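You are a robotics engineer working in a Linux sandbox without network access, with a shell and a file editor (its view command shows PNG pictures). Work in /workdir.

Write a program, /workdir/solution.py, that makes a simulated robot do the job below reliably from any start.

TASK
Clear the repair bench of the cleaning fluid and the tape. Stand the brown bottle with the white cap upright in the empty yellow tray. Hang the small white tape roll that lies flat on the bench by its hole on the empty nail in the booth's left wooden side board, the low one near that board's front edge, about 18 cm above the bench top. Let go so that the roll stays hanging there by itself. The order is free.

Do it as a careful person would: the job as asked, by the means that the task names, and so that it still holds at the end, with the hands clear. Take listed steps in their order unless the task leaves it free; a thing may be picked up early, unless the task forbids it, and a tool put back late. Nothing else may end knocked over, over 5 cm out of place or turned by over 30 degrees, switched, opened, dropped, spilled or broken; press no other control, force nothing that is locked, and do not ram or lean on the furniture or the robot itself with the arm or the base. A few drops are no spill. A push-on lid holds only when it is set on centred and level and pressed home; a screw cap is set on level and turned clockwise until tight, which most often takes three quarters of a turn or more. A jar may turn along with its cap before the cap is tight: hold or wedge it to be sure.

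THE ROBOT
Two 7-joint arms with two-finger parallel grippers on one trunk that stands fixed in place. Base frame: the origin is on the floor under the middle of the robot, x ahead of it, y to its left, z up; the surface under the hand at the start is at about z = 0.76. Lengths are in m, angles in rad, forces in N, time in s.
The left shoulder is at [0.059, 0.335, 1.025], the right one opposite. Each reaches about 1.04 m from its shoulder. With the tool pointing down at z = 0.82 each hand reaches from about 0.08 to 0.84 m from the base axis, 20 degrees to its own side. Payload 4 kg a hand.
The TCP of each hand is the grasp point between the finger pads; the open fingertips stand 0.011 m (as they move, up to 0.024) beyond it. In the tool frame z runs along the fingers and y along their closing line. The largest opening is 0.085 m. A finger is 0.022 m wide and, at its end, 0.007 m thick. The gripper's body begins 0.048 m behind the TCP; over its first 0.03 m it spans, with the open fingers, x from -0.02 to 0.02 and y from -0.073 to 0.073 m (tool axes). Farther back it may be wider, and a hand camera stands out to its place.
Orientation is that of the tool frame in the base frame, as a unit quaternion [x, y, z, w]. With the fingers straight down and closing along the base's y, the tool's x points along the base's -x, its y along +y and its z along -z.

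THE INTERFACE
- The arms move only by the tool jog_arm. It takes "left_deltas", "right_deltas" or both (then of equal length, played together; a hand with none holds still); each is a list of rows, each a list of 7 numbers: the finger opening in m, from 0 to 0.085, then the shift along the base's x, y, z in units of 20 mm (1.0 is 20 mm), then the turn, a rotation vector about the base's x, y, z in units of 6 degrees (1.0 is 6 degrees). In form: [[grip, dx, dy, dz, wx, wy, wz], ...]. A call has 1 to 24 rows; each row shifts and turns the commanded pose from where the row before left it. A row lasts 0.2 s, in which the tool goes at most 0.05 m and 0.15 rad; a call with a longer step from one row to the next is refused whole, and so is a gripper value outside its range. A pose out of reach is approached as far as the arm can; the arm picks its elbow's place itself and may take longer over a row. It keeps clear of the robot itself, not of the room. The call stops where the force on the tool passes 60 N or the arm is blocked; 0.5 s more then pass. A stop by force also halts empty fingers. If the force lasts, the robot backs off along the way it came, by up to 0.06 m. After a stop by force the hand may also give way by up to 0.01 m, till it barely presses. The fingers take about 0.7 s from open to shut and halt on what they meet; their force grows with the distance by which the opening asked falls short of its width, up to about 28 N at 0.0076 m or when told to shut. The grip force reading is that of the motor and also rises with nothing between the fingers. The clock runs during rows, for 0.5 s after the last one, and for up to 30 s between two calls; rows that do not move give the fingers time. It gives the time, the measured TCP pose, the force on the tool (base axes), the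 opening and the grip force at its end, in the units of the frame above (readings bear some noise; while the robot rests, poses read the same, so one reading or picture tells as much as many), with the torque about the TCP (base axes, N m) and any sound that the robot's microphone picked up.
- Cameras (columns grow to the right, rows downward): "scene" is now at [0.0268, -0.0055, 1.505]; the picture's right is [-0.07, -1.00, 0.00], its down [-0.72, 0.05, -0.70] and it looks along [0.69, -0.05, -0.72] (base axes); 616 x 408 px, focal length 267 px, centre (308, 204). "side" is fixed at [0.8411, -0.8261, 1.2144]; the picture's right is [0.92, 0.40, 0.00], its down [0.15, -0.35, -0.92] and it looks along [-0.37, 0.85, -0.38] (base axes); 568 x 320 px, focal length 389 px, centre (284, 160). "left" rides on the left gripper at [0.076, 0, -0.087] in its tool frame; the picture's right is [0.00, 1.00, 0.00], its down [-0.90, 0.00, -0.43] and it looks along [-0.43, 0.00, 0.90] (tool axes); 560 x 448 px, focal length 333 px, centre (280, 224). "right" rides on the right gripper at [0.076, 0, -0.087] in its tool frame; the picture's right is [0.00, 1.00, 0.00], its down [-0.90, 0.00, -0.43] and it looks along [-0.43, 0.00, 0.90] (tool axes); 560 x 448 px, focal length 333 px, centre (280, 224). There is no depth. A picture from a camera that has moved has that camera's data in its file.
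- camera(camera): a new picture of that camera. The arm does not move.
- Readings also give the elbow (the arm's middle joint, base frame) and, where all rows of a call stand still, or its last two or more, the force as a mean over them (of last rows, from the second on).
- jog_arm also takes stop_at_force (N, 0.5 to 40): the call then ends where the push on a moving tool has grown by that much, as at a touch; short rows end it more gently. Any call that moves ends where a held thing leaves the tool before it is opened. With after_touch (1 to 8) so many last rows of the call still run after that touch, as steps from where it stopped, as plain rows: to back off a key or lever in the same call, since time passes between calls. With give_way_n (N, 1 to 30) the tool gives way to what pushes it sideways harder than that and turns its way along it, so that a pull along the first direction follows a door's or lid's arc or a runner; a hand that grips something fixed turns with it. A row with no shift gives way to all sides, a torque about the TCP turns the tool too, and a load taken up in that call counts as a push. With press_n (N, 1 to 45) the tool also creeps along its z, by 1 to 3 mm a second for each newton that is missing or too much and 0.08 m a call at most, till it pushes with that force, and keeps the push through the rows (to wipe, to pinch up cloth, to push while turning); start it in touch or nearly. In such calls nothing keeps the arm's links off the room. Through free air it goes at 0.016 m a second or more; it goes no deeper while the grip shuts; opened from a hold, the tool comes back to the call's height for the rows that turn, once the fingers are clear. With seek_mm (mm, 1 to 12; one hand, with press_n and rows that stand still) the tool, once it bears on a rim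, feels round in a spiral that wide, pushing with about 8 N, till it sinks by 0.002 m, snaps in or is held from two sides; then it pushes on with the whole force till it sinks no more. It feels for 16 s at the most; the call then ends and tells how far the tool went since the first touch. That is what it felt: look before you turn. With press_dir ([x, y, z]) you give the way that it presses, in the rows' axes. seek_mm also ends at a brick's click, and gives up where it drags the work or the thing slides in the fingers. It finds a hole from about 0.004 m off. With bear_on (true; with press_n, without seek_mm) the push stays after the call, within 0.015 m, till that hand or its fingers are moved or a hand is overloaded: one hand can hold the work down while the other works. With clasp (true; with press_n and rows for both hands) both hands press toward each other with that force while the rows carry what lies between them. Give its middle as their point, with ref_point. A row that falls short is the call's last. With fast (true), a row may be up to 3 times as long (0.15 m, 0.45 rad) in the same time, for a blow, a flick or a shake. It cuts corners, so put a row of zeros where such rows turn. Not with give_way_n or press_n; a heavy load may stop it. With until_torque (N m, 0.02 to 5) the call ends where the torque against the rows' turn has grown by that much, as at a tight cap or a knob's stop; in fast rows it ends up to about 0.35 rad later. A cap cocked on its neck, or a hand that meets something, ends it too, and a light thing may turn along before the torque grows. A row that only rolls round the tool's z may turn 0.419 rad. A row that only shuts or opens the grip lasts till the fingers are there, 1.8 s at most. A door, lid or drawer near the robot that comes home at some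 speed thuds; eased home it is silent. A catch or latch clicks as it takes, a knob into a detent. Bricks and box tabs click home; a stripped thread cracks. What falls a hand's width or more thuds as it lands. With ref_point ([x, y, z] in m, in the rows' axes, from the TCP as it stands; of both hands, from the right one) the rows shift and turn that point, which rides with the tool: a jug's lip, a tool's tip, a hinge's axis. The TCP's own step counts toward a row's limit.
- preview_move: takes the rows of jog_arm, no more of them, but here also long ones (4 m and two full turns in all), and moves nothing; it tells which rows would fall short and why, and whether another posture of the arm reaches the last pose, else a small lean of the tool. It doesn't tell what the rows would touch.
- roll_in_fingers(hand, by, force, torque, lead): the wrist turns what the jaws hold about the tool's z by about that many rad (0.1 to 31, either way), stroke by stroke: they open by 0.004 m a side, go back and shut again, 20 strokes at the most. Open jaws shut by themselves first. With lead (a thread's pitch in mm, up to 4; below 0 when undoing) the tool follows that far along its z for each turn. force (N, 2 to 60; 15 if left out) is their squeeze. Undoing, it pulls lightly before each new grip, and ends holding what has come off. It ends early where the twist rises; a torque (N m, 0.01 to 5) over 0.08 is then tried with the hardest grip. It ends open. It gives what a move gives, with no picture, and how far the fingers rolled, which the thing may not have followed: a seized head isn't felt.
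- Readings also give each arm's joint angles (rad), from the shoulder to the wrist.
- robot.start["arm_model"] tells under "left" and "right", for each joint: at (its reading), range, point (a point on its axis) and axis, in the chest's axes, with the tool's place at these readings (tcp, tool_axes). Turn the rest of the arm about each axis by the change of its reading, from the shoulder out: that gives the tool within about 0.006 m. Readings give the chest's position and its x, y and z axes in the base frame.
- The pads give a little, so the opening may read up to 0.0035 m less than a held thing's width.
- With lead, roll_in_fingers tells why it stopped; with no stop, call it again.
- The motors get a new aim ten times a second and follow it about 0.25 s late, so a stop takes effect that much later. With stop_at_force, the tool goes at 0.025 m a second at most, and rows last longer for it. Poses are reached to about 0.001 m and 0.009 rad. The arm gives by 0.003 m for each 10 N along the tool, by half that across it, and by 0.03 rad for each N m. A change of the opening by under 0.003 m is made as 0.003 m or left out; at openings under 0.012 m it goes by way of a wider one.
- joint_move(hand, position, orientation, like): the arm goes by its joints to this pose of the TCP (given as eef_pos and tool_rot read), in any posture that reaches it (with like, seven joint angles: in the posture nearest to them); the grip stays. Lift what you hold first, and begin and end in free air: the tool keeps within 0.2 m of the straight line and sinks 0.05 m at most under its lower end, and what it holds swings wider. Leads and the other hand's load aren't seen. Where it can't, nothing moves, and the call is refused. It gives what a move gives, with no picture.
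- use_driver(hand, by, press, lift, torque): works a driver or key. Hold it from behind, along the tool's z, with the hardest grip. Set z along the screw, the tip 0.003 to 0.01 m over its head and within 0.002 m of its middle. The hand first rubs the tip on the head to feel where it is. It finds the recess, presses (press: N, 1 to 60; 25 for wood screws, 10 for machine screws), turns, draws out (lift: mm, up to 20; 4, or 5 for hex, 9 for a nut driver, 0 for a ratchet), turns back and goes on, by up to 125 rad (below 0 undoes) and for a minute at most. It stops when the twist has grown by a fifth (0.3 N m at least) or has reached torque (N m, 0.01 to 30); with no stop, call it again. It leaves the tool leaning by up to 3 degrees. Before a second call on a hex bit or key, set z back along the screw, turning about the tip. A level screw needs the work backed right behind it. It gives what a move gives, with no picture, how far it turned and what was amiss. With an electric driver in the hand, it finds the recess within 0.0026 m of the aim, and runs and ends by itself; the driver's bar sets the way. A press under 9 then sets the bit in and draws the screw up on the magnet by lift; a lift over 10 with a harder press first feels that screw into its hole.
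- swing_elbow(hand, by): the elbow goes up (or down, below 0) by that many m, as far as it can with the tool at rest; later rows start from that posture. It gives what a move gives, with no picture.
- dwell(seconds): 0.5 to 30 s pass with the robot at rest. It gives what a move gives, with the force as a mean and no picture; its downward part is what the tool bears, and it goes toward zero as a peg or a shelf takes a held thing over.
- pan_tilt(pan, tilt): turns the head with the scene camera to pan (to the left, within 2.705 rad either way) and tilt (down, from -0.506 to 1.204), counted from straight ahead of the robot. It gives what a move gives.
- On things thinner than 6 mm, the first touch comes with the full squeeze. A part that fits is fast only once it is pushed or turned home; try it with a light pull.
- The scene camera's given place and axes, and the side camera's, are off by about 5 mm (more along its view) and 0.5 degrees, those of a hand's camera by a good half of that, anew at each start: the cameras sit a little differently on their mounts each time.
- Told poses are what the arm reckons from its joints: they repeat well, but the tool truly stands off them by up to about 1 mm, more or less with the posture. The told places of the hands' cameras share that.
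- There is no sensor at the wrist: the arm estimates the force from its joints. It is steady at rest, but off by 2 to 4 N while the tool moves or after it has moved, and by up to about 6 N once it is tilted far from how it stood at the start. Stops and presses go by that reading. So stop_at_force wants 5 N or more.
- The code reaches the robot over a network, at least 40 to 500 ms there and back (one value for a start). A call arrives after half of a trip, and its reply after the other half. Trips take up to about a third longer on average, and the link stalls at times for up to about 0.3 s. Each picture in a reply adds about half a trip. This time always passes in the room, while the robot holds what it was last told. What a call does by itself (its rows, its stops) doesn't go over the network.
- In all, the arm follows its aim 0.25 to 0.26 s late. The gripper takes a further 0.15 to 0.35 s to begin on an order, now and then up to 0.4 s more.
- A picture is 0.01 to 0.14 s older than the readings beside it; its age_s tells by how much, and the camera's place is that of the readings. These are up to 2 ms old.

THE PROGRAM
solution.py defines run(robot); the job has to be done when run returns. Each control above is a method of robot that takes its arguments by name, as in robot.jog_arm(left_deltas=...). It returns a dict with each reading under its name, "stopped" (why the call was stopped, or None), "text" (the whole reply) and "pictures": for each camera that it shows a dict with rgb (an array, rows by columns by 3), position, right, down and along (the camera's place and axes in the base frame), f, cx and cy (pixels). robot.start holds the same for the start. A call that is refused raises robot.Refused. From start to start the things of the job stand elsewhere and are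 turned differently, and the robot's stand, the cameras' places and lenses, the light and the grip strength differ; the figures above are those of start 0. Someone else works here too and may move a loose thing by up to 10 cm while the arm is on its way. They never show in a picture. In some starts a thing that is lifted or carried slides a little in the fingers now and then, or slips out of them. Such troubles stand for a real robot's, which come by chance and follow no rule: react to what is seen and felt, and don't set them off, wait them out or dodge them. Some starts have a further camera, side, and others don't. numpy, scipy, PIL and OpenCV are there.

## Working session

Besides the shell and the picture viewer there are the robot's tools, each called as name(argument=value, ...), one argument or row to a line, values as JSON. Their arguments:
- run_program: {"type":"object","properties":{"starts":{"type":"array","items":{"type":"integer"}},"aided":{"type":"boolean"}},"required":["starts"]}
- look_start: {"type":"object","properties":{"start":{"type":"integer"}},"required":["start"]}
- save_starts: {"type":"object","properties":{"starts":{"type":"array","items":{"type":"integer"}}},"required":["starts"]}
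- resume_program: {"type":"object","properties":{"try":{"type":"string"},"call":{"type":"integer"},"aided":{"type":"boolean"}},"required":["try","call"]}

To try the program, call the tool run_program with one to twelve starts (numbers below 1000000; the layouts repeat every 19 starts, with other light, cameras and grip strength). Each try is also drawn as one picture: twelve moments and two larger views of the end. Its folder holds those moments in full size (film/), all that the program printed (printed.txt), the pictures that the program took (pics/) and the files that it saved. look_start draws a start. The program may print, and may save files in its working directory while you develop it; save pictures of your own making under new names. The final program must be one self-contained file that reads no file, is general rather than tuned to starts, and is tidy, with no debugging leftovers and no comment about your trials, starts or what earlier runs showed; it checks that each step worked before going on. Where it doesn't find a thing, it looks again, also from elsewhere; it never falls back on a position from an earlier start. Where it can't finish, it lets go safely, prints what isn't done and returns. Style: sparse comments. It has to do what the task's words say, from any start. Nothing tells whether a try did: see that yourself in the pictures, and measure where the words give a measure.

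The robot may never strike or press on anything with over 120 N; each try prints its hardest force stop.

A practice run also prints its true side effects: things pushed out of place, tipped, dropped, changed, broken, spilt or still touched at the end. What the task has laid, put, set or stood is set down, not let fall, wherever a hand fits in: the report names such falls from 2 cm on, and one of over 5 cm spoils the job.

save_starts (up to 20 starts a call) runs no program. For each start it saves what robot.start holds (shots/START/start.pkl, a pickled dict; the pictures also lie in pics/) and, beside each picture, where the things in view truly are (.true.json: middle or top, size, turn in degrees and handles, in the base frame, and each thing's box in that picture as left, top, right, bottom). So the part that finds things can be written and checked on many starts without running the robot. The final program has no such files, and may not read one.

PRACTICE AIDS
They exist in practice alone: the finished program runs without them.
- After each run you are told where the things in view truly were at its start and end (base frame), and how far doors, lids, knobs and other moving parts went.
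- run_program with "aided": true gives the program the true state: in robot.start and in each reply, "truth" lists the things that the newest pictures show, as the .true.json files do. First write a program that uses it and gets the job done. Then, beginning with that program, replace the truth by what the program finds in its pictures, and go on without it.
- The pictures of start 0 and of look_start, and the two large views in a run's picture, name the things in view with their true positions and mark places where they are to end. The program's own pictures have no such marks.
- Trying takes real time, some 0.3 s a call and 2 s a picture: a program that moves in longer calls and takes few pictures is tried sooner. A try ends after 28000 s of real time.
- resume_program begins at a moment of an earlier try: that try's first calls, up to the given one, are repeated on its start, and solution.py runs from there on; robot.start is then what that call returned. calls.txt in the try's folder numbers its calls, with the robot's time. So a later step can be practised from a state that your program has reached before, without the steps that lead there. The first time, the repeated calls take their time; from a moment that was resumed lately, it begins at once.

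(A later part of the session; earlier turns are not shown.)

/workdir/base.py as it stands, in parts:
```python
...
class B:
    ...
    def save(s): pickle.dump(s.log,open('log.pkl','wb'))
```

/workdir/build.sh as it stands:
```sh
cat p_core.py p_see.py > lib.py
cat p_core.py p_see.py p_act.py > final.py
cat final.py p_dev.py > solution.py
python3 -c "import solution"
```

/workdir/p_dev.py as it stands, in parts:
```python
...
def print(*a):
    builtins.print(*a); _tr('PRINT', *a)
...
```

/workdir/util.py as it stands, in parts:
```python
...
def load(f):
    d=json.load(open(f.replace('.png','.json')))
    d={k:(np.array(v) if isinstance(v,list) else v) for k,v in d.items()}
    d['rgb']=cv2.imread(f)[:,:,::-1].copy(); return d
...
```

run_program(
  starts=[110,111,112,113,114,115,116,117,118,119,120,121],
)

```text
start 110: the program ran to its end; ended at 174 s after 115 calls; force stops 0; side effects: none; picture: runs/010_start110/film.png
truly, at the start (base frame, m): solvent bottle middle [0.685, 0.07, 0.818], turned -99.0 degrees; yellow parts tray top [0.717, -0.218, 0.763], turned -177.0 degrees; paper tape roll middle [0.475, 0.0, 0.767], turned -90.0 degrees; paper tape roll nail top [0.691, 0.235, 0.936], turned 0.0 degrees; charging lead middle [0.633, 0.218, 1.067]; charging lead middle [0.634, 0.236, 1.068]; broken headset band middle [0.68, 0.192, 1.064], turned -90.0 degrees; charging lead plug middle [0.631, 0.218, 0.919], turned 0.0 degrees; charging lead plug middle [0.633, 0.236, 0.922], turned 3.0 degrees; string middle [0.649, 0.248, 0.927]; earbud cord middle [0.72, 0.168, 1.117]; charging lead middle [0.755, 0.178, 1.001]; data cable middle [0.6, -0.107, 0.762]; solvent bottle cap middle [0.685, 0.07, 0.869], turned -99.0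 degrees; charging lead middle [0.768, 0.198, 1.004]; sim tray middle [0.663, -0.304, 0.761], turned -169.0 degrees
truly, at the end (base frame, m): solvent bottle middle [0.714, -0.219, 0.822], turned -94.0 degrees; yellow parts tray top [0.717, -0.218, 0.763], turned -177.0 degrees; paper tape roll middle [0.692, 0.233, 0.923], turned 0.0 degrees; paper tape roll nail top [0.691, 0.235, 0.936], turned 0.0 degrees; solvent bottle cap middle [0.714, -0.219, 0.873], turned -94.0 degrees; data cable middle [0.6, -0.107, 0.762]; parts tray middle [0.717, -0.218, 0.77], turned -177.0 degrees; broken headset band middle [0.68, 0.192, 1.064], turned -90.0 degrees; charging lead middle [0.633, 0.218, 1.067]; earbud cord middle [0.72, 0.168, 1.117]; tweezer leg middle [0.742, -0.101, 0.764], turned to -0.0 degrees (shut 0.0, open 3.0); charging lead middle [0.634, 0.236, 1.068]; tweezers middle [0.747, -0.088, 0.761], turned 68.0 degrees; speaker module middle [0.751, -0.152, 0.763], turned -155.0 degrees; data cable USB plug middle [0.604, -0.381, 0.764], turned -90.0 degrees; stencil pouch middle [0.719, -0.29, 0.761], turned -179.0 degrees
truly, parts that move: soldering station dial turns from 0 (shut) to 140 (open) degrees: 0 at the start, 0 to 0 on the way, 0 at the end; tweezer leg turns from 0 (shut) to 3 (open) degrees: -0 at the start, -0 to -0 on the way, -0 at the end; display flex connector turns from 0 (shut) to 115 (open) degrees: -0 at the start, -0 to -0 on the way, -0 at the end
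Trying again: it slipped out of the fingers
The bottle stands in the tray.
The tape roll hangs on the nail.

start 111: the program ran to its end; ended at 142 s after 98 calls; force stops 0; side effects: none; picture: runs/010_start111/film.png
truly, at the start (base frame, m): solvent bottle middle [0.867, 0.072, 0.818], turned -90.0 degrees; yellow parts tray top [0.514, -0.277, 0.763], turned -164.0 degrees; paper tape roll middle [0.475, -0.05, 0.767], turned -90.0 degrees; paper tape roll nail top [0.691, 0.185, 0.936], turned 0.0 degrees; charging lead middle [0.633, 0.168, 1.067]; charging lead middle [0.634, 0.186, 1.068]; broken headset band middle [0.68, 0.142, 1.064], turned -90.0 degrees; charging lead plug middle [0.631, 0.168, 0.919], turned 0.0 degrees; charging lead plug middle [0.633, 0.186, 0.922], turned 3.0 degrees; string middle [0.649, 0.198, 0.927]; earbud cord middle [0.72, 0.118, 1.117]; earbud middle [0.721, 0.117, 1.019], turned 117.0 degrees; charging lead middle [0.755, 0.128, 1.001]; charging lead middle [0.768, 0.148, 1.004]; charging lead middle [0.779, 0.118, 1.031]; charging lead middle [0.777, 0.16, 1.003]
truly, at the end (base frame, m): solvent bottle middle [0.514, -0.279, 0.822], turned -86.0 degrees; yellow parts tray top [0.514, -0.277, 0.763], turned -164.0 degrees; paper tape roll middle [0.691, 0.185, 0.923], turned -171.0 degrees; paper tape roll nail top [0.691, 0.185, 0.936], turned 0.0 degrees; solvent bottle cap middle [0.514, -0.279, 0.873], turned -86.0 degrees; data cable middle [0.6, -0.157, 0.762]; parts tray middle [0.514, -0.277, 0.77], turned -164.0 degrees; broken headset band middle [0.68, 0.142, 1.064], turned -90.0 degrees; charging lead middle [0.633, 0.168, 1.067]; earbud middle [0.721, 0.117, 1.019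], turned 117.0 degrees; earbud cord middle [0.72, 0.118, 1.117]; charging lead middle [0.634, 0.186, 1.068]; charging lead plug middle [0.631, 0.168, 0.919], turned 0.0 degrees; charging lead middle [0.755, 0.128, 1.001]; charging lead plug middle [0.633, 0.186, 0.922], turned 3.0 degrees; charging lead middle [0.779, 0.118, 1.031]
truly, parts that move: tweezer leg turns from 0 (shut) to 3 (open) degrees: -0 at the start, -0 to -0 on the way, -0 at the end; display flex connector turns from 0 (shut) to 115 (open) degrees: -0 at the start, -0 to -0 on the way, -0 at the end; battery flex connector turns from 0 (shut) to 115 (open) degrees: -0 at the start, -0 to -0 on the way, -0 at the end; soldering station dial turns from 0 (shut) to 140 (open) degrees: 0 at the start, 0 to 0 on the way, 0 at the end
The bottle stands in the tray.
The tape roll hangs on the nail.

start 112: the program ran to its end; ended at 150 s after 96 calls; force stops 0; side effects: none; picture: runs/010_start112/film.png
truly, at the start (base frame, m): solvent bottle middle [0.676, 0.015, 0.818], turned 161.0 degrees; yellow parts tray top [0.667, -0.218, 0.763], turned -177.0 degrees; paper tape roll middle [0.425, 0.0, 0.767], turned -90.0 degrees; paper tape roll nail top [0.641, 0.235, 0.936], turned 0.0 degrees; charging lead middle [0.583, 0.218, 1.067]; charging lead middle [0.584, 0.236, 1.068]; broken headset band middle [0.63, 0.192, 1.064], turned -90.0 degrees; charging lead plug middle [0.583, 0.236, 0.922], turned 3.0 degrees; charging lead plug middle [0.581, 0.218, 0.919], turned 0.0 degrees; string middle [0.599, 0.248, 0.927]; earbud cord middle [0.67, 0.168, 1.117]; earbud middle [0.671, 0.167, 1.019], turned 117.0 degrees; charging lead middle [0.705, 0.179, 1.001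]; charging lead middle [0.718, 0.198, 1.004]; charging lead middle [0.723, 0.237, 0.993]; charging lead middle [0.727, 0.225, 1.001]
truly, at the end (base frame, m): solvent bottle middle [0.667, -0.219, 0.822], turned 159.0 degrees; yellow parts tray top [0.667, -0.218, 0.763], turned -177.0 degrees; paper tape roll middle [0.642, 0.235, 0.923], turned 2.0 degrees; paper tape roll nail top [0.641, 0.235, 0.936], turned 0.0 degrees; solvent bottle cap middle [0.667, -0.219, 0.873], turned 159.0 degrees; data cable middle [0.55, -0.107, 0.762]; charging lead middle [0.584, 0.236, 1.068]; parts tray middle [0.667, -0.218, 0.77], turned -177.0 degrees; charging lead middle [0.583, 0.218, 1.067]; earbud middle [0.671, 0.167, 1.019], turned 117.0 degrees; tweezer leg middle [0.692, -0.101, 0.764], turned to -0.0 degrees (shut 0.0, open 3.0); earbud cord middle [0.67, 0.168, 1.117]; broken headset band middle [0.63, 0.192, 1.064], turned -90.0 degrees; tweezers middle [0.697, -0.088, 0.761], turned 68.0 degrees; speaker module middle [0.701, -0.152, 0.763], turned -155.0 degrees; sim tray middle [0.613, -0.304, 0.761], turned -169.0 degrees
truly, parts that move: soldering station dial turns from 0 (shut) to 140 (open) degrees: 0 at the start, 0 to 0 on the way, 0 at the end; tweezer leg turns from 0 (shut) to 3 (open) degrees: -0 at the start, -0 to -0 on the way, -0 at the end; display flex connector turns from 0 (shut) to 115 (open) degrees: -0 at the start, -0 to -0 on the way, -0 at the end; battery flex connector turns from 0 (shut) to 115 (open) degrees: -0 at the start, -0 to -0 on the way, -0 at the end
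The bottle stands in the tray.
The tape roll hangs on the nail.

start 113: the program ran to its end; ended at 218 s after 158 calls; force stops 0; side effects: none; picture: runs/010_start113/film.png
truly, at the start (base frame, m): solvent bottle middle [0.671, 0.033, 0.818], turned -167.0 degrees; yellow parts tray top [0.484, -0.26, 0.763], turned -21.0 degrees; paper tape roll middle [0.475, 0.0, 0.767], turned -90.0 degrees; paper tape roll nail top [0.691, 0.235, 0.936], turned 0.0 degrees; charging lead middle [0.633, 0.218, 1.067]; charging lead middle [0.634, 0.236, 1.068]; charging lead plug middle [0.631, 0.218, 0.919], turned 0.0 degrees; charging lead plug middle [0.633, 0.236, 0.922], turned 3.0 degrees; string middle [0.649, 0.248, 0.927]; broken headset band middle [0.68, 0.192, 1.064], turned -90.0 degrees; earbud middle [0.721, 0.167, 1.019], turned 117.0 degrees; earbud cord middle [0.72, 0.168, 1.117]; charging lead middle [0.755, 0.178, 1.001]; charging lead middle [0.768, 0.198, 1.004]; charging lead middle [0.773, 0.237, 0.993]; charging lead middle [0.777, 0.225, 1.001]
truly, at the end (base frame, m): solvent bottle middle [0.483, -0.262, 0.822], turned -178.0 degrees; yellow parts tray top [0.484, -0.26, 0.763], turned -21.0 degrees; paper tape roll middle [0.692, 0.235, 0.923], turned 0.0 degrees; paper tape roll nail top [0.691, 0.235, 0.936], turned 0.0 degrees; solvent bottle cap middle [0.483, -0.262, 0.873], turned -178.0 degrees; data cable middle [0.6, -0.107, 0.762]; parts tray middle [0.484, -0.26, 0.77], turned -21.0 degrees; broken headset band middle [0.68, 0.192, 1.064], turned -90.0 degrees; sim tray middle [0.663, -0.304, 0.761], turned -169.0 degrees; earbud middle [0.721, 0.167, 1.019], turned 117.0 degrees; charging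 lead middle [0.633, 0.218, 1.067]; earbud cord middle [0.72, 0.168, 1.117]; tweezer leg middle [0.742, -0.101, 0.764], turned to -0.0 degrees (shut 0.0, open 3.0); charging lead middle [0.634, 0.236, 1.068]; tweezers middle [0.747, -0.088, 0.761], turned 68.0 degrees; speaker module middle [0.751, -0.152, 0.763], turned -155.0 degrees
truly, parts that move: soldering station dial turns from 0 (shut) to 140 (open) degrees: 0 at the start, 0 to 0 on the way, 0 at the end; tweezer leg turns from 0 (shut) to 3 (open) degrees: -0 at the start, -0 to -0 on the way, -0 at the end; display flex connector turns from 0 (shut) to 115 (open) degrees: -0 at the start, -0 to -0 on the way, -0 at the end; battery flex connector turns from 0 (shut) to 115 (open) degrees: -0 at the start, -0 to -0 on the way, -0 at the end
Trying again: it slipped out of the fingers
Trying again: the bottle has slid in the fingers
The bottle stands in the tray.
The tape roll hangs on the nail.

start 114: the program ran to its end; ended at 165 s after 98 calls; force stops 0; side effects: none; picture: runs/010_start114/film.png
truly, at the start (base frame, m): solvent bottle middle [0.867, 0.122, 0.818], turned -90.0 degrees; yellow parts tray top [0.504, -0.308, 0.763], turned 128.0 degrees; paper tape roll middle [0.475, 0.0, 0.767], turned -90.0 degrees; paper tape roll nail top [0.691, 0.235, 0.936], turned 0.0 degrees; charging lead middle [0.633, 0.218, 1.067]; charging lead middle [0.634, 0.236, 1.068]; broken headset band middle [0.68, 0.192, 1.064], turned -90.0 degrees; charging lead plug middle [0.631, 0.218, 0.919], turned 0.0 degrees; charging lead plug middle [0.633, 0.236, 0.922], turned 3.0 degrees; parts tray middle [0.504, -0.308, 0.77], turned 128.0 degrees; string middle [0.649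, 0.248, 0.927]; earbud cord middle [0.72, 0.168, 1.117]; data cable middle [0.6, -0.107, 0.762]; earbud middle [0.721, 0.167, 1.019], turned 117.0 degrees; sim tray middle [0.663, -0.304, 0.761], turned -169.0 degrees; data cable USB plug middle [0.604, -0.381, 0.764], turned -90.0 degrees
truly, at the end (base frame, m): solvent bottle middle [0.504, -0.311, 0.822], turned -86.0 degrees; yellow parts tray top [0.504, -0.308, 0.763], turned 128.0 degrees; paper tape roll middle [0.692, 0.235, 0.923], turned 2.0 degrees; paper tape roll nail top [0.691, 0.235, 0.936], turned 0.0 degrees; solvent bottle cap middle [0.504, -0.311, 0.873], turned -86.0 degrees; data cable middle [0.6, -0.107, 0.762]; parts tray middle [0.504, -0.308, 0.77], turned 128.0 degrees; broken headset band middle [0.68, 0.192, 1.064], turned -90.0 degrees; earbud middle [0.721, 0.167, 1.019], turned 117.0 degrees; charging lead middle [0.633, 0.218, 1.067]; earbud cord middle [0.72, 0.168, 1.117]; tweezer leg middle [0.742, -0.101, 0.764], turned to -0.0 degrees (shut 0.0, open 3.0); charging lead middle [0.634, 0.236, 1.068]; tweezers middle [0.747, -0.088, 0.761], turned 68.0 degrees; speaker module middle [0.751, -0.152, 0.763], turned -155.0 degrees; data cable USB plug middle [0.604, -0.381, 0.764], turned -90.0 degrees
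truly, parts that move: soldering station dial turns from 0 (shut) to 140 (open) degrees: 0 at the start, 0 to 0 on the way, 0 at the end; tweezer leg turns from 0 (shut) to 3 (open) degrees: -0 at the start, -0 to -0 on the way, -0 at the end; display flex connector turns from 0 (shut) to 115 (open) degrees: -0 at the start, -0 to -0 on the way, -0 at the end
The bottle stands in the tray.
The tape roll hangs on the nail.

start 115: the program ran to its end; ended at 139 s after 96 calls; force stops 0; side effects: none; picture: runs/010_start115/film.png
truly, at the start (base frame, m): solvent bottle middle [0.67, 0.078, 0.818], turned -72.0 degrees; yellow parts tray top [0.717, -0.218, 0.763], turned -177.0 degrees; paper tape roll middle [0.475, 0.0, 0.767], turned -90.0 degrees; paper tape roll nail top [0.691, 0.235, 0.936], turned 0.0 degrees; charging lead middle [0.633, 0.218, 1.067]; charging lead middle [0.634, 0.236, 1.068]; broken headset band middle [0.68, 0.192, 1.064], turned -90.0 degrees; charging lead plug middle [0.631, 0.218, 0.919], turned 0.0 degrees; charging lead plug middle [0.633, 0.236, 0.922], turned 3.0 degrees; earbud cord middle [0.72, 0.168, 1.117]; string middle [0.649, 0.248, 0.927]; earbud middle [0.721, 0.167, 1.019], turned 117.0 degrees; charging lead middle [0.755, 0.178, 1.001]; solvent bottle cap middle [0.67, 0.078, 0.869], turned -72.0 degrees; data cable middle [0.6, -0.107, 0.762]; charging lead middle [0.768, 0.198, 1.004]
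truly, at the end (base frame, m): solvent bottle middle [0.717, -0.219, 0.822], turned -72.0 degrees; yellow parts tray top [0.717, -0.218, 0.763], turned -177.0 degrees; paper tape roll middle [0.691, 0.235, 0.923], turned 1.0 degrees; paper tape roll nail top [0.691, 0.235, 0.936], turned 0.0 degrees; solvent bottle cap middle [0.717, -0.219, 0.873], turned -72.0 degrees; data cable middle [0.6, -0.107, 0.762]; parts tray middle [0.717, -0.218, 0.77], turned -177.0 degrees; broken headset band middle [0.68, 0.192, 1.064], turned -90.0 degrees; sim tray middle [0.663, -0.304, 0.761], turned -169.0 degrees; earbud middle [0.721, 0.167, 1.019], turned 117.0 degrees; charging lead middle [0.633, 0.218, 1.067]; earbud cord middle [0.72, 0.168, 1.117]; tweezer leg middle [0.742, -0.101, 0.764], turned to -0.0 degrees (shut 0.0, open 3.0); charging lead middle [0.634, 0.236, 1.068]; tweezers middle [0.747, -0.088, 0.761], turned 68.0 degrees; speaker module middle [0.751, -0.152, 0.763], turned -155.0 degrees
truly, parts that move: tweezer leg turns from 0 (shut) to 3 (open) degrees: -0 at the start, -0 to -0 on the way, -0 at the end; soldering station dial turns from 0 (shut) to 140 (open) degrees: 0 at the start, 0 to 0 on the way, 0 at the end; display flex connector turns from 0 (shut) to 115 (open) degrees: -0 at the start, -0 to -0 on the way, -0 at the end
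The bottle stands in the tray.
The tape roll hangs on the nail.

start 116: the program ran to its end; ended at 139 s after 98 calls; force stops 0; side effects: none; picture: runs/010_start116/film.png
truly, at the start (base frame, m): solvent bottle middle [0.917, 0.072, 0.818], turned -90.0 degrees; yellow parts tray top [0.544, -0.207, 0.763], turned 64.0 degrees; paper tape roll middle [0.525, -0.05, 0.767], turned -90.0 degrees; paper tape roll nail top [0.741, 0.185, 0.936], turned 0.0 degrees; charging lead middle [0.684, 0.186, 1.068]; charging lead middle [0.683, 0.168, 1.067]; charging lead plug middle [0.683, 0.186, 0.922], turned 3.0 degrees; charging lead plug middle [0.681, 0.168, 0.919], turned 0.0 degrees; broken headset band middle [0.73, 0.142, 1.064], turned -90.0 degrees; earbud cord middle [0.77, 0.118, 1.117]; earbud middle [0.771, 0.117, 1.019], turned 117.0 degrees; parts tray middle [0.544, -0.207, 0.77], turned 64.0 degrees; charging lead middle [0.805, 0.128, 1.001]; charging lead middle [0.823, 0.187, 0.993]; charging lead middle [0.818, 0.148, 1.004]; charging lead middle [0.827, 0.175, 1.001]
truly, at the end (base frame, m): solvent bottle middle [0.546, -0.206, 0.822], turned -89.0 degrees; yellow parts tray top [0.544, -0.207, 0.763], turned 64.0 degrees; paper tape roll middle [0.742, 0.185, 0.923], turned 0.0 degrees; paper tape roll nail top [0.741, 0.185, 0.936], turned 0.0 degrees; solvent bottle cap middle [0.546, -0.206, 0.873], turned -89.0 degrees; parts tray middle [0.544, -0.207, 0.77], turned 64.0 degrees; data cable middle [0.65, -0.157, 0.762]; charging lead middle [0.683, 0.168, 1.067]; broken headset band middle [0.73, 0.142, 1.064], turned -90.0 degrees; charging lead middle [0.684, 0.186, 1.068]; earbud middle [0.771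, 0.117, 1.019], turned 117.0 degrees; earbud cord middle [0.77, 0.118, 1.117]; charging lead plug middle [0.681, 0.168, 0.919], turned 0.0 degrees; charging lead plug middle [0.683, 0.186, 0.922], turned 3.0 degrees; charging lead middle [0.805, 0.128, 1.001]; tweezer leg middle [0.792, -0.151, 0.764], turned to -0.0 degrees (shut 0.0, open 3.0)
truly, parts that move: tweezer leg turns from 0 (shut) to 3 (open) degrees: -0 at the start, -0 to -0 on the way, -0 at the end; display flex connector turns from 0 (shut) to 115 (open) degrees: -0 at the start, -0 to -0 on the way, -0 at the end; soldering station dial turns from 0 (shut) to 140 (open) degrees: 0 at the start, 0 to 0 on the way, 0 at the end
The bottle stands in the tray.
The tape roll hangs on the nail.

start 117: the program ran to its end; ended at 229 s after 149 calls; force stops 0; side effects: none; picture: runs/010_start117/film.png
truly, at the start (base frame, m): solvent bottle middle [0.867, 0.122, 0.818], turned -90.0 degrees; yellow parts tray top [0.518, -0.095, 0.763], turned -168.0 degrees; paper tape roll middle [0.475, 0.0, 0.767], turned -90.0 degrees; paper tape roll nail top [0.691, 0.235, 0.936], turned 0.0 degrees; charging lead middle [0.634, 0.236, 1.068]; charging lead middle [0.633, 0.218, 1.067]; broken headset band middle [0.68, 0.192, 1.064], turned -90.0 degrees; charging lead plug middle [0.633, 0.236, 0.922], turned 3.0 degrees; charging lead plug middle [0.631, 0.218, 0.919], turned 0.0 degrees; string middle [0.649, 0.248, 0.927]; earbud cord middle [0.72, 0.168, 1.117]; parts tray middle [0.518, -0.095, 0.77], turned -168.0 degrees; charging lead middle [0.755, 0.178, 1.001]; charging lead middle [0.773, 0.237, 0.993]; charging lead middle [0.768, 0.198, 1.004]; charging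 lead middle [0.777, 0.225, 1.001]
truly, at the end (base frame, m): solvent bottle middle [0.516, -0.099, 0.822], turned -111.0 degrees; yellow parts tray top [0.518, -0.095, 0.763], turned -168.0 degrees; paper tape roll middle [0.691, 0.235, 0.923], turned 179.0 degrees; paper tape roll nail top [0.691, 0.235, 0.936], turned 0.0 degrees; solvent bottle cap middle [0.516, -0.099, 0.873], turned -111.0 degrees; parts tray middle [0.518, -0.095, 0.77], turned -168.0 degrees; data cable middle [0.6, -0.107, 0.762]; broken headset band middle [0.68, 0.192, 1.064], turned -90.0 degrees; charging lead middle [0.633, 0.218, 1.067]; earbud cord middle [0.72, 0.168, 1.117]; tweezer leg middle [0.742, -0.101, 0.764], turned to -0.0 degrees (shut 0.0, open 3.0); charging lead middle [0.634, 0.236, 1.068]; tweezers middle [0.747, -0.088, 0.761], turned 68.0 degrees; speaker module middle [0.751, -0.152, 0.763], turned -155.0 degrees; data cable USB plug middle [0.604, -0.381, 0.764], turned -90.0 degrees; stencil pouch middle [0.719, -0.29, 0.761], turned -179.0 degrees
truly, parts that move: tweezer leg turns from 0 (shut) to 3 (open) degrees: -0 at the start, -0 to -0 on the way, -0 at the end; soldering station dial turns from 0 (shut) to 140 (open) degrees: 0 at the start, 0 to 0 on the way, 0 at the end; display flex connector turns from 0 (shut) to 115 (open) degrees: -0 at the start, -0 to -0 on the way, -0 at the end
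Trying again: the bottle has slid in the fingers
Trying again: it slipped out of the fingers
The bottle stands in the tray.
The tape roll hangs on the nail.

start 118: the program ran to its end; ended at 181 s after 108 calls; force stops 0; side effects: none; picture: runs/010_start118/film.png
truly, at the start (base frame, m): solvent bottle middle [0.68, 0.094, 0.818], turned -19.0 degrees; yellow parts tray top [0.519, -0.056, 0.763], turned -171.0 degrees; paper tape roll middle [0.475, 0.05, 0.767], turned -90.0 degrees; paper tape roll nail top [0.691, 0.285, 0.936], turned 0.0 degrees; charging lead middle [0.634, 0.286, 1.068]; charging lead middle [0.633, 0.268, 1.067]; broken headset band middle [0.68, 0.242, 1.064], turned -90.0 degrees; charging lead plug middle [0.633, 0.286, 0.922], turned 3.0 degrees; charging lead plug middle [0.631, 0.268, 0.919], turned 0.0 degrees; parts tray middle [0.519, -0.056, 0.77], turned -171.0 degrees; earbud cord middle [0.72, 0.218, 1.117]; data cable middle [0.6, -0.057, 0.762]; earbud middle [0.721, 0.217, 1.019], turned 117.0 degrees; charging lead middle [0.773, 0.287, 0.993]; solvent bottle cap middle [0.68, 0.094, 0.869], turned -19.0 degrees; charging lead middle [0.777, 0.275, 1.001]
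truly, at the end (base frame, m): solvent bottle middle [0.517, -0.057, 0.822], turned -19.0 degrees; yellow parts tray top [0.519, -0.056, 0.763], turned -171.0 degrees; paper tape roll middle [0.692, 0.285, 0.923], turned 0.0 degrees; paper tape roll nail top [0.691, 0.285, 0.936], turned 0.0 degrees; solvent bottle cap middle [0.517, -0.057, 0.873], turned -19.0 degrees; parts tray middle [0.519, -0.056, 0.77], turned -171.0 degrees; data cable middle [0.6, -0.057, 0.762]; charging lead middle [0.634, 0.286, 1.068]; data cable USB plug middle [0.604, -0.331, 0.764], turned -90.0 degrees; charging lead middle [0.633, 0.268, 1.067]; stencil pouch middle [0.719, -0.24, 0.761], turned -179.0 degrees; speaker module middle [0.751, -0.102, 0.763], turned -155.0 degrees; soldering station middle [0.711, -0.312, 0.783], turned -90.0 degrees; tweezer leg middle [0.742, -0.051, 0.764], turned to -0.0 degrees (shut 0.0, open 3.0); tweezers middle [0.747, -0.038, 0.761], turned 68.0 degrees; pry spatula middle [0.766, -0.099, 0.76], turned -161.0 degrees
truly, parts that move: soldering station dial turns from 0 (shut) to 140 (open) degrees: 0 at the start, 0 to 0 on the way, 0 at the end; tweezer leg turns from 0 (shut) to 3 (open) degrees: -0 at the start, -0 to -0 on the way, -0 at the end; display flex connector turns from 0 (shut) to 115 (open) degrees: -0 at the start, -0 to -0 on the way, -0 at the end; battery flex connector turns from 0 (shut) to 115 (open) degrees: -0 at the start, -0 to -0 on the way, -0 at the end
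The bottle stands in the tray.
The tape roll hangs on the nail.

start 119: the program ran to its end; ended at 205 s after 163 calls; force stops 0; side effects: none; picture: runs/010_start119/film.png
truly, at the start (base frame, m): solvent bottle middle [0.741, -0.01, 0.818], turned 161.0 degrees; yellow parts tray top [0.767, -0.268, 0.763], turned -177.0 degrees; paper tape roll middle [0.525, -0.05, 0.767], turned -90.0 degrees; paper tape roll nail top [0.741, 0.185, 0.936], turned 0.0 degrees; charging lead middle [0.683, 0.168, 1.067]; charging lead middle [0.684, 0.186, 1.068]; broken headset band middle [0.73, 0.142, 1.064], turned -90.0 degrees; charging lead plug middle [0.681, 0.168, 0.919], turned 0.0 degrees; charging lead plug middle [0.683, 0.186, 0.922], turned 3.0 degrees; string middle [0.699, 0.198, 0.927]; earbud cord middle [0.77, 0.118, 1.117]; earbud middle [0.771, 0.117, 1.019], turned 117.0 degrees; data cable middle [0.65, -0.157, 0.762]; charging lead middle [0.805, 0.128, 1.001]; data cable USB plug middle [0.654, -0.431, 0.764], turned -90.0 degrees; charging lead middle [0.818, 0.148, 1.004]
truly, at the end (base frame, m): solvent bottle middle [0.768, -0.268, 0.822], turned 151.0 degrees; yellow parts tray top [0.767, -0.268, 0.763], turned -177.0 degrees; paper tape roll middle [0.741, 0.184, 0.923], turned 1.0 degrees; paper tape roll nail top [0.741, 0.185, 0.936], turned 0.0 degrees; data cable middle [0.65, -0.157, 0.762]; solvent bottle cap middle [0.768, -0.268, 0.873], turned 151.0 degrees; charging lead middle [0.683, 0.168, 1.067]; broken headset band middle [0.73, 0.142, 1.064], turned -90.0 degrees; charging lead middle [0.684, 0.186, 1.068]; earbud middle [0.771, 0.117, 1.019], turned 117.0 degrees; earbud cord middle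 [0.77, 0.118, 1.117]; charging lead plug middle [0.681, 0.168, 0.919], turned 0.0 degrees; charging lead plug middle [0.683, 0.186, 0.922], turned 3.0 degrees; charging lead middle [0.805, 0.128, 1.001]; string middle [0.699, 0.198, 0.927]; tweezer leg middle [0.792, -0.151, 0.764], turned to -0.0 degrees (shut 0.0, open 3.0)
truly, parts that move: soldering station dial turns from 0 (shut) to 140 (open) degrees: 0 at the start, 0 to 0 on the way, 0 at the end; tweezer leg turns from 0 (shut) to 3 (open) degrees: -0 at the start, -0 to -0 on the way, -0 at the end; display flex connector turns from 0 (shut) to 115 (open) degrees: -0 at the start, -0 to -0 on the way, -0 at the end; battery flex connector turns from 0 (shut) to 115 (open) degrees: -0 at the start, -0 to -0 on the way, -0 at the end
Trying again: it slipped out of the fingers
Trying again: it slipped out of the fingers
Trying again: it slipped out of the fingers
The bottle stands in the tray.
The tape roll hangs on the nail.

start 120: the program ran to its end; ended at 153 s after 98 calls; force stops 0; side effects: none; picture: runs/010_start120/film.png
truly, at the start (base frame, m): solvent bottle middle [0.867, 0.122, 0.818], turned -90.0 degrees; yellow parts tray top [0.482, -0.265, 0.763], turned 165.0 degrees; paper tape roll middle [0.475, 0.0, 0.767], turned -90.0 degrees; paper tape roll nail top [0.691, 0.235, 0.936], turned 0.0 degrees; charging lead middle [0.633, 0.218, 1.067]; charging lead middle [0.634, 0.236, 1.068]; broken headset band middle [0.68, 0.192, 1.064], turned -90.0 degrees; charging lead plug middle [0.631, 0.218, 0.919], turned 0.0 degrees; charging lead plug middle [0.633, 0.236, 0.922], turned 3.0 degrees; string middle [0.649, 0.248, 0.927]; earbud cord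 middle [0.72, 0.168, 1.117]; earbud middle [0.721, 0.167, 1.019], turned 117.0 degrees; charging lead middle [0.755, 0.178, 1.001]; charging lead middle [0.768, 0.198, 1.004]; parts tray middle [0.482, -0.265, 0.77], turned 165.0 degrees; charging lead middle [0.773, 0.237, 0.993]
truly, at the end (base frame, m): solvent bottle middle [0.479, -0.266, 0.822], turned -85.0 degrees; yellow parts tray top [0.482, -0.265, 0.763], turned 165.0 degrees; paper tape roll middle [0.691, 0.235, 0.923], turned -178.0 degrees; paper tape roll nail top [0.691, 0.235, 0.936], turned 0.0 degrees; solvent bottle cap middle [0.479, -0.266, 0.873], turned -85.0 degrees; data cable middle [0.6, -0.107, 0.762]; parts tray middle [0.482, -0.265, 0.77], turned 165.0 degrees; broken headset band middle [0.68, 0.192, 1.064], turned -90.0 degrees; earbud middle [0.721, 0.167, 1.019], turned 117.0 degrees; charging lead middle [0.633, 0.218, 1.067]; earbud cord middle [0.72, 0.168, 1.117]; tweezer leg middle [0.742, -0.101, 0.764], turned to -0.0 degrees (shut 0.0, open 3.0); charging lead middle [0.634, 0.236, 1.068]; tweezers middle [0.747, -0.088, 0.761], turned 68.0 degrees; speaker module middle [0.751, -0.152, 0.763], turned -155.0 degrees; data cable USB plug middle [0.604, -0.381, 0.764], turned -90.0 degrees
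truly, parts that move: tweezer leg turns from 0 (shut) to 3 (open) degrees: -0 at the start, -0 to -0 on the way, -0 at the end; soldering station dial turns from 0 (shut) to 140 (open) degrees: 0 at the start, 0 to 0 on the way, 0 at the end; display flex connector turns from 0 (shut) to 115 (open) degrees: -0 at the start, -0 to -0 on the way, -0 at the end
The bottle stands in the tray.
The tape roll hangs on the nail.

start 121: the program ran to its end; ended at 167 s after 113 calls; force stops 0; side effects: none; picture: runs/010_start121/film.png
truly, at the start (base frame, m): solvent bottle middle [0.711, -0.024, 0.818], turned 36.0 degrees; yellow parts tray top [0.524, -0.303, 0.763], turned -54.0 degrees; paper tape roll middle [0.475, -0.05, 0.767], turned -90.0 degrees; paper tape roll nail top [0.691, 0.185, 0.936], turned 0.0 degrees; charging lead middle [0.633, 0.168, 1.067]; charging lead middle [0.634, 0.186, 1.068]; broken headset band middle [0.68, 0.142, 1.064], turned -90.0 degrees; charging lead plug middle [0.631, 0.168, 0.919], turned 0.0 degrees; charging lead plug middle [0.633, 0.186, 0.922], turned 3.0 degrees; string middle [0.649, 0.198, 0.927]; earbud cord middle [0.72, 0.118, 1.117]; earbud middle [0.721, 0.117, 1.019], turned 117.0 degrees; charging lead middle [0.755, 0.128, 1.001]; charging lead middle [0.768, 0.148, 1.004]; parts tray middle [0.524, -0.303, 0.77], turned -54.0 degrees; charging lead middle [0.779, 0.118, 1.031]
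truly, at the end (base frame, m): solvent bottle middle [0.524, -0.302, 0.822], turned 36.0 degrees; yellow parts tray top [0.524, -0.303, 0.763], turned -54.0 degrees; paper tape roll middle [0.691, 0.185, 0.923], turned 0.0 degrees; paper tape roll nail top [0.691, 0.185, 0.936], turned 0.0 degrees; solvent bottle cap middle [0.524, -0.302, 0.873], turned 36.0 degrees; data cable middle [0.6, -0.157, 0.762]; broken headset band middle [0.68, 0.142, 1.064], turned -90.0 degrees; charging lead middle [0.633, 0.168, 1.067]; parts tray middle [0.524, -0.303, 0.77], turned -54.0 degrees; earbud middle [0.721, 0.117, 1.019], turned 117.0 degrees; earbud cord middle [0.72, 0.118, 1.117]; charging lead middle [0.634, 0.186, 1.068]; charging lead plug middle [0.631, 0.168, 0.919], turned 0.0 degrees; charging lead middle [0.755, 0.128, 1.001]; charging lead plug middle [0.633, 0.186, 0.922], turned 3.0 degrees; charging lead middle [0.779, 0.118, 1.031]
truly, parts that move: tweezer leg turns from 0 (shut) to 3 (open) degrees: -0 at the start, -0 to -0 on the way, -0 at the end; display flex connector turns from 0 (shut) to 115 (open) degrees: -0 at the start, -0 to -0 on the way, -0 at the end; battery flex connector turns from 0 (shut) to 115 (open) degrees: -0 at the start, -0 to -0 on the way, -0 at the end; soldering station dial turns from 0 (shut) to 140 (open) degrees: 0 at the start, 0 to 0 on the way, 0 at the end
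The bottle stands in the tray.
The tape roll hangs on the nail.
```

```bash
cd /workdir && head -c 1200 runs/010_start119/calls.txt; echo ...; for s in 110 113 117 119; do echo == $s; grep -n -i -E "left the tool|slip|thud" runs/010_start$s/calls.txt | cut -c1-220; done; ls runs/010_start119/pics | head; ls runs/010_start119/pics | wc -l
```

```text
1 3.8 s jog_arm
2 5.4 s jog_arm
3 5.5 s camera
4 8.3 s jog_arm
5 8.4 s camera
6 11.8 s jog_arm
7 11.9 s camera
8 15.4 s jog_arm
9 15.5 s camera
10 17.3 s jog_arm
11 17.4 s camera
12 19.2 s jog_arm
13 19.3 s camera
14 21.1 s jog_arm
15 21.2 s camera
16 33.9 s jog_arm
17 35.7 s jog_arm
18 37.2 s jog_arm
19 38.0 s jog_arm
20 38.1 s camera
21 39.9 s jog_arm
22 40.0 s camera
23 41.5 s jog_arm
24 41.6 s camera
25 43.3 s jog_arm
26 43.4 s camera
27 45.0 s jog_arm
28 45.1 s camera
29 47.0 s jog_arm
30 47.1 s camera
31 48.6 s jog_arm
32 50.4 s jog_arm
33 50.5 s camera
34 51.3 s jog_arm
35 52.7 s jog_arm
36 54.8 s jog_arm
37 54.9 s camera
38 56.4 s jog_arm
39 57.2 s jog_arm
40 58.2 s jog_arm
41 59.7 s jog_arm
42 60.5 s jog_arm
43 60.6 s camera
44 62.3 s jog_arm
45 62.4 s camera
46 64.0 s jog_arm
47 64.1 s camera
48 66.0 s jog_arm
49 66.0 s camera
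50 67.7 s jog_arm
51 67.8 s camera
52 69.1 s jog_arm
53 69.2 s camera
54 70.7 s jog_arm
55 72.7 s jog_arm
56 72.8 s camera
57 74.6 s jog_arm
58 76.0 s jog_arm
59 78.0 s jog_arm
60 78.1 s camera
61 80.2 s jog_arm
62 81.2 s jog_arm
63 82.2 s jog_arm
64 83.0 s jog_arm
65 83.8 s jog_arm
66 83.9 s camera
67 85.7 s jog_arm
68 85.8 s camera
69 87.4 s jog_a...
== 110
== 113
== 117
== 119
000_left.json
000_left.png
000_right.json
000_right.png
000_scene.json
000_scene.png
000_side.json
000_side.png
004_right.json
004_right.png
124
```

```bash
cd /workdir && sh build.sh && cat tr.sh
```

```text
# usage: tr.sh run from to
sed -n "$2,$3p" runs/$1/trace.txt | sed -e 's/ q\[[^]]*\]//' -e 's/stopped in row \([0-9]*\) (right hand): the force on the tool changed.*/TOUCH \1/' -e 's/  */ /g' | grep -v "^> plan" | cut -c1-${4:-150}
```

run_program(
  starts=[119,117],
  aided=true,
)

```text
start 119: the program ran to its end; ended at 137 s after 96 calls; force stops 0; side effects: none; picture: runs/011_start119/film.png
truly, at the start (base frame, m): solvent bottle middle [0.741, -0.01, 0.818], turned 161.0 degrees; yellow parts tray top [0.767, -0.268, 0.763], turned -177.0 degrees; paper tape roll middle [0.525, -0.05, 0.767], turned -90.0 degrees; paper tape roll nail top [0.741, 0.185, 0.936], turned 0.0 degrees; charging lead middle [0.683, 0.168, 1.067]; charging lead middle [0.684, 0.186, 1.068]; broken headset band middle [0.73, 0.142, 1.064], turned -90.0 degrees; charging lead plug middle [0.681, 0.168, 0.919], turned 0.0 degrees; charging lead plug middle [0.683, 0.186, 0.922], turned 3.0 degrees; string middle [0.699, 0.198, 0.927]; earbud cord middle [0.77, 0.118, 1.117]; earbud middle [0.771, 0.117, 1.019], turned 117.0 degrees; data cable middle [0.65, -0.157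, 0.762]; charging lead middle [0.805, 0.128, 1.001]; data cable USB plug middle [0.654, -0.431, 0.764], turned -90.0 degrees; charging lead middle [0.818, 0.148, 1.004]
truly, at the end (base frame, m): solvent bottle middle [0.768, -0.268, 0.822], turned 161.0 degrees; yellow parts tray top [0.767, -0.268, 0.763], turned -177.0 degrees; paper tape roll middle [0.741, 0.184, 0.923], turned 0.0 degrees; paper tape roll nail top [0.741, 0.185, 0.936], turned 0.0 degrees; data cable middle [0.65, -0.157, 0.762]; solvent bottle cap middle [0.768, -0.268, 0.873], turned 161.0 degrees; charging lead middle [0.683, 0.168, 1.067]; broken headset band middle [0.73, 0.142, 1.064], turned -90.0 degrees; charging lead middle [0.684, 0.186, 1.068]; earbud middle [0.771, 0.117, 1.019], turned 117.0 degrees; earbud cord middle [0.77, 0.118, 1.117]; charging lead plug middle [0.681, 0.168, 0.919], turned 0.0 degrees; charging lead plug middle [0.683, 0.186, 0.922], turned 3.0 degrees; charging lead middle [0.805, 0.128, 1.001]; tweezer leg middle [0.792, -0.151, 0.764], turned to -0.0 degrees (shut 0.0, open 3.0); string middle [0.699, 0.198, 0.927]
truly, parts that move: soldering station dial turns from 0 (shut) to 140 (open) degrees: 0 at the start, 0 to 0 on the way, 0 at the end; tweezer leg turns from 0 (shut) to 3 (open) degrees: -0 at the start, -0 to -0 on the way, -0 at the end; display flex connector turns from 0 (shut) to 115 (open) degrees: -0 at the start, -0 to -0 on the way, -0 at the end; battery flex connector turns from 0 (shut) to 115 (open) degrees: -0 at the start, -0 to -0 on the way, -0 at the end
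The bottle stands in the tray.
The tape roll hangs on the nail.

start 117: the program ran to its end; ended at 161 s after 98 calls; force stops 0; side effects: none; picture: runs/011_start117/film.png
truly, at the start (base frame, m): solvent bottle middle [0.867, 0.122, 0.818], turned -90.0 degrees; yellow parts tray top [0.518, -0.095, 0.763], turned -168.0 degrees; paper tape roll middle [0.475, 0.0, 0.767], turned -90.0 degrees; paper tape roll nail top [0.691, 0.235, 0.936], turned 0.0 degrees; charging lead middle [0.634, 0.236, 1.068]; charging lead middle [0.633, 0.218, 1.067]; broken headset band middle [0.68, 0.192, 1.064], turned -90.0 degrees; charging lead plug middle [0.633, 0.236, 0.922], turned 3.0 degrees; charging lead plug middle [0.631, 0.218, 0.919], turned 0.0 degrees; string middle [0.649, 0.248, 0.927]; earbud cord middle [0.72, 0.168, 1.117]; parts tray middle [0.518, -0.095, 0.77], turned -168.0 degrees; charging lead middle [0.755, 0.178, 1.001]; charging lead middle [0.773, 0.237, 0.993]; charging lead middle [0.768, 0.198, 1.004]; charging lead middle [0.777, 0.225, 1.001]
truly, at the end (base frame, m): solvent bottle middle [0.518, -0.097, 0.822], turned -88.0 degrees; yellow parts tray top [0.518, -0.095, 0.763], turned -168.0 degrees; paper tape roll middle [0.692, 0.235, 0.923], turned 180.0 degrees; paper tape roll nail top [0.691, 0.235, 0.936], turned 0.0 degrees; solvent bottle cap middle [0.518, -0.097, 0.873], turned -88.0 degrees; parts tray middle [0.518, -0.095, 0.77], turned -168.0 degrees; data cable middle [0.6, -0.107, 0.762]; broken headset band middle [0.68, 0.192, 1.064], turned -90.0 degrees; charging lead middle [0.633, 0.218, 1.067]; earbud cord middle [0.72, 0.168, 1.117]; tweezer leg middle [0.742, -0.101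, 0.764], turned to -0.0 degrees (shut 0.0, open 3.0); charging lead middle [0.634, 0.236, 1.068]; tweezers middle [0.747, -0.088, 0.761], turned 68.0 degrees; speaker module middle [0.751, -0.152, 0.763], turned -155.0 degrees; data cable USB plug middle [0.604, -0.381, 0.764], turned -90.0 degrees; stencil pouch middle [0.719, -0.29, 0.761], turned -179.0 degrees
truly, parts that move: tweezer leg turns from 0 (shut) to 3 (open) degrees: -0 at the start, -0 to -0 on the way, -0 at the end; soldering station dial turns from 0 (shut) to 140 (open) degrees: 0 at the start, 0 to 0 on the way, 0 at the end; display flex connector turns from 0 (shut) to 115 (open) degrees: -0 at the start, -0 to -0 on the way, -0 at the end
The bottle stands in the tray.
The tape roll hangs on the nail.
```

```bash
cd /workdir && cat > seq.py <<'E'
import sys,json,glob,os,numpy as np
from PIL import Image, ImageDraw
run=sys.argv[1]
fs=sorted(glob.glob(f'runs/{run}/pics/*_right.png'))
if len(sys.argv)==2:
    out=[]
    for f in fs:
        j=json.load(open(f[:-3]+'json'))
        out.append('%s(%.2f %.2f %.2f)'%(os.path.basename(f)[:3],*j['position']))
    print(' '.join(out))
else:
    ks=sys.argv[2:]
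    W=min(4,len(ks)); H=-(-len(ks)//W)
    im=Image.new('RGB',(W*336,H*269))
    for i,k in enumerate(ks):
        a=Image.open(f'runs/{run}/pics/{int(k):03d}_right.png').resize((336,269)); ImageDraw.Draw(a).text((3,3),k,fill='red')
        im.paste(a,(i%W*336,i//W*269))
    im.save('v/seq.png')
E
python3 seq.py 010_start119; echo; python3 seq.py 010_start113; echo; python3 seq.py 010_start117
```

```text
000(0.40 -0.27 1.17) 004(0.38 -0.10 1.11) 006(0.50 -0.05 1.14) 009(0.68 -0.14 1.13) 011(0.52 -0.24 1.12) 014(0.50 -0.21 1.08) 016(0.65 -0.22 1.01) 018(0.60 -0.22 1.01) 024(0.59 -0.16 0.96) 027(0.61 -0.14 0.92) 029(0.63 -0.12 0.90) 031(0.64 -0.11 0.88) 034(0.65 -0.10 0.86) 036(0.66 -0.09 0.84) 040(0.66 -0.09 0.90) 044(0.62 -0.13 0.97) 051(0.60 -0.17 0.96) 054(0.62 -0.15 0.92) 056(0.63 -0.13 0.90) 058(0.65 -0.12 0.88) 061(0.66 -0.11 0.86) 063(0.67 -0.10 0.85) 066(0.66 -0.10 0.90) 072(0.63 -0.23 0.96) 079(0.59 -0.22 0.96) 081(0.61 -0.20 0.92) 083(0.63 -0.19 0.90) 086(0.64 -0.18 0.88) 088(0.65 -0.17 0.86) 090(0.66 -0.16 0.85) 096(0.62 -0.19 0.96) 103(0.60 -0.22 0.96) 105(0.62 -0.20 0.92) 108(0.64 -0.18 0.90) 110(0.65 -0.17 0.88) 112(0.66 -0.16 0.86) 114(0.67 -0.15 0.85) 118(0.67 -0.15 0.90) 120(0.68 -0.35 0.90) 123(0.68 -0.35 0.88) 125(0.68 -0.35 0.85) 131(0.65 -0.39 1.05) 133(0.70 -0.43 1.04) 138(0.66 -0.03 0.95) 140(0.73 -0.04 1.02) 142(0.79 -0.04 0.95) 145(0.75 0.00 0.93) 147(0.70 0.01 0.93) 153(0.52 -0.08 1.05) 156(0.52 -0.08 0.98) 158(0.52 -0.09 0.94) 160(0.52 -0.09 0.92) 162(0.52 -0.08 0.90) 170(0.74 -0.00 0.91) 172(0.74 0.02 0.90) 181(0.74 -0.01 0.94) 183(0.68 0.00 0.95) 187(0.65 -0.39 1.04) 189(0.70 -0.42 1.04)

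000(0.35 -0.16 1.15) 003(0.38 -0.10 1.11) 006(0.50 -0.05 1.14) 008(0.68 -0.14 1.13) 011(0.52 -0.24 1.12) 013(0.50 -0.21 1.08) 015(0.65 -0.22 1.01) 018(0.60 -0.22 1.01) 024(0.52 -0.12 0.96) 027(0.54 -0.10 0.92) 029(0.55 -0.08 0.90) 031(0.57 -0.07 0.88) 034(0.58 -0.06 0.86) 036(0.59 -0.05 0.85) 042(0.55 -0.09 0.96) 049(0.52 -0.12 0.96) 051(0.54 -0.10 0.92) 054(0.56 -0.08 0.90) 056(0.57 -0.07 0.88) 059(0.58 -0.06 0.86) 061(0.59 -0.05 0.85) 065(0.59 -0.05 0.90) 067(0.59 -0.05 0.93) 069(0.59 -0.05 0.93) 076(0.54 -0.10 0.95) 082(0.52 -0.12 0.96) 085(0.54 -0.10 0.92) 087(0.56 -0.09 0.90) 089(0.57 -0.07 0.88) 092(0.58 -0.06 0.86) 094(0.59 -0.05 0.84) 097(0.59 -0.05 0.90) 101(0.40 -0.34 0.90) 103(0.40 -0.34 0.88) 106(0.40 -0.34 0.85) 112(0.36 -0.38 1.04) 114(0.47 -0.43 1.04) 119(0.61 0.02 0.95) 121(0.67 0.01 1.02) 123(0.74 0.01 0.95) 126(0.69 0.05 0.93) 128(0.64 0.06 0.93) 134(0.47 -0.03 1.05) 137(0.47 -0.03 0.98) 139(0.47 -0.03 0.94) 141(0.47 -0.03 1.05) 147(0.52 -0.10 1.05) 150(0.52 -0.10 0.98) 152(0.52 -0.10 0.94) 155(0.52 -0.10 0.91) 157(0.52 -0.10 0.90) 164(0.69 0.05 0.91) 166(0.69 0.08 0.90) 175(0.69 0.04 0.94) 177(0.63 0.05 0.94) 181(0.36 -0.38 1.05) 183(0.47 -0.43 1.05)

000(0.37 -0.12 1.15) 003(0.38 -0.10 1.11) 006(0.50 -0.05 1.14) 008(0.68 -0.14 1.13) 011(0.52 -0.24 1.12) 013(0.50 -0.21 1.08) 015(0.65 -0.21 1.01) 018(0.60 -0.22 1.01) 026(0.70 -0.02 0.94) 028(0.73 0.00 0.91) 030(0.74 0.02 0.89) 033(0.76 0.03 0.87) 035(0.77 0.04 0.85) 037(0.78 0.05 0.84) 041(0.78 0.05 0.89) 043(0.78 0.05 0.91) 046(0.78 0.05 0.91) 053(0.73 0.00 0.93) 060(0.70 -0.02 0.94) 062(0.73 0.00 0.91) 065(0.74 0.02 0.89) 067(0.76 0.03 0.87) 069(0.77 0.04 0.85) 072(0.78 0.05 0.84) 078(0.74 0.01 0.95) 086(0.72 -0.04 0.92) 089(0.74 -0.01 0.89) 091(0.76 0.00 0.87) 093(0.78 0.02 0.85) 096(0.79 0.03 0.84)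 098(0.80 0.04 0.83) 101(0.80 0.04 0.88) 106(0.44 -0.19 0.88) 109(0.44 -0.19 0.86) 111(0.44 -0.19 0.83) 117(0.40 -0.22 1.05) 119(0.51 -0.27 1.05) 124(0.61 0.01 0.95) 126(0.68 0.00 1.02) 128(0.75 0.01 0.95) 131(0.70 0.05 0.93) 134(0.65 0.06 0.93) 139(0.48 -0.03 1.05) 143(0.48 -0.03 0.98) 145(0.48 -0.03 0.94) 147(0.48 -0.03 0.92) 149(0.48 -0.03 0.90) 156(0.69 0.05 0.91) 159(0.69 0.08 0.90) 168(0.69 0.04 0.94) 170(0.63 0.05 0.95) 173(0.40 -0.22 1.04) 176(0.50 -0.27 1.04)
```

```bash
cd /workdir && python3 seq.py 010_start119 36 40 44 63 66 72 90 96 114 118 125 131
```

```text
(no output)
```

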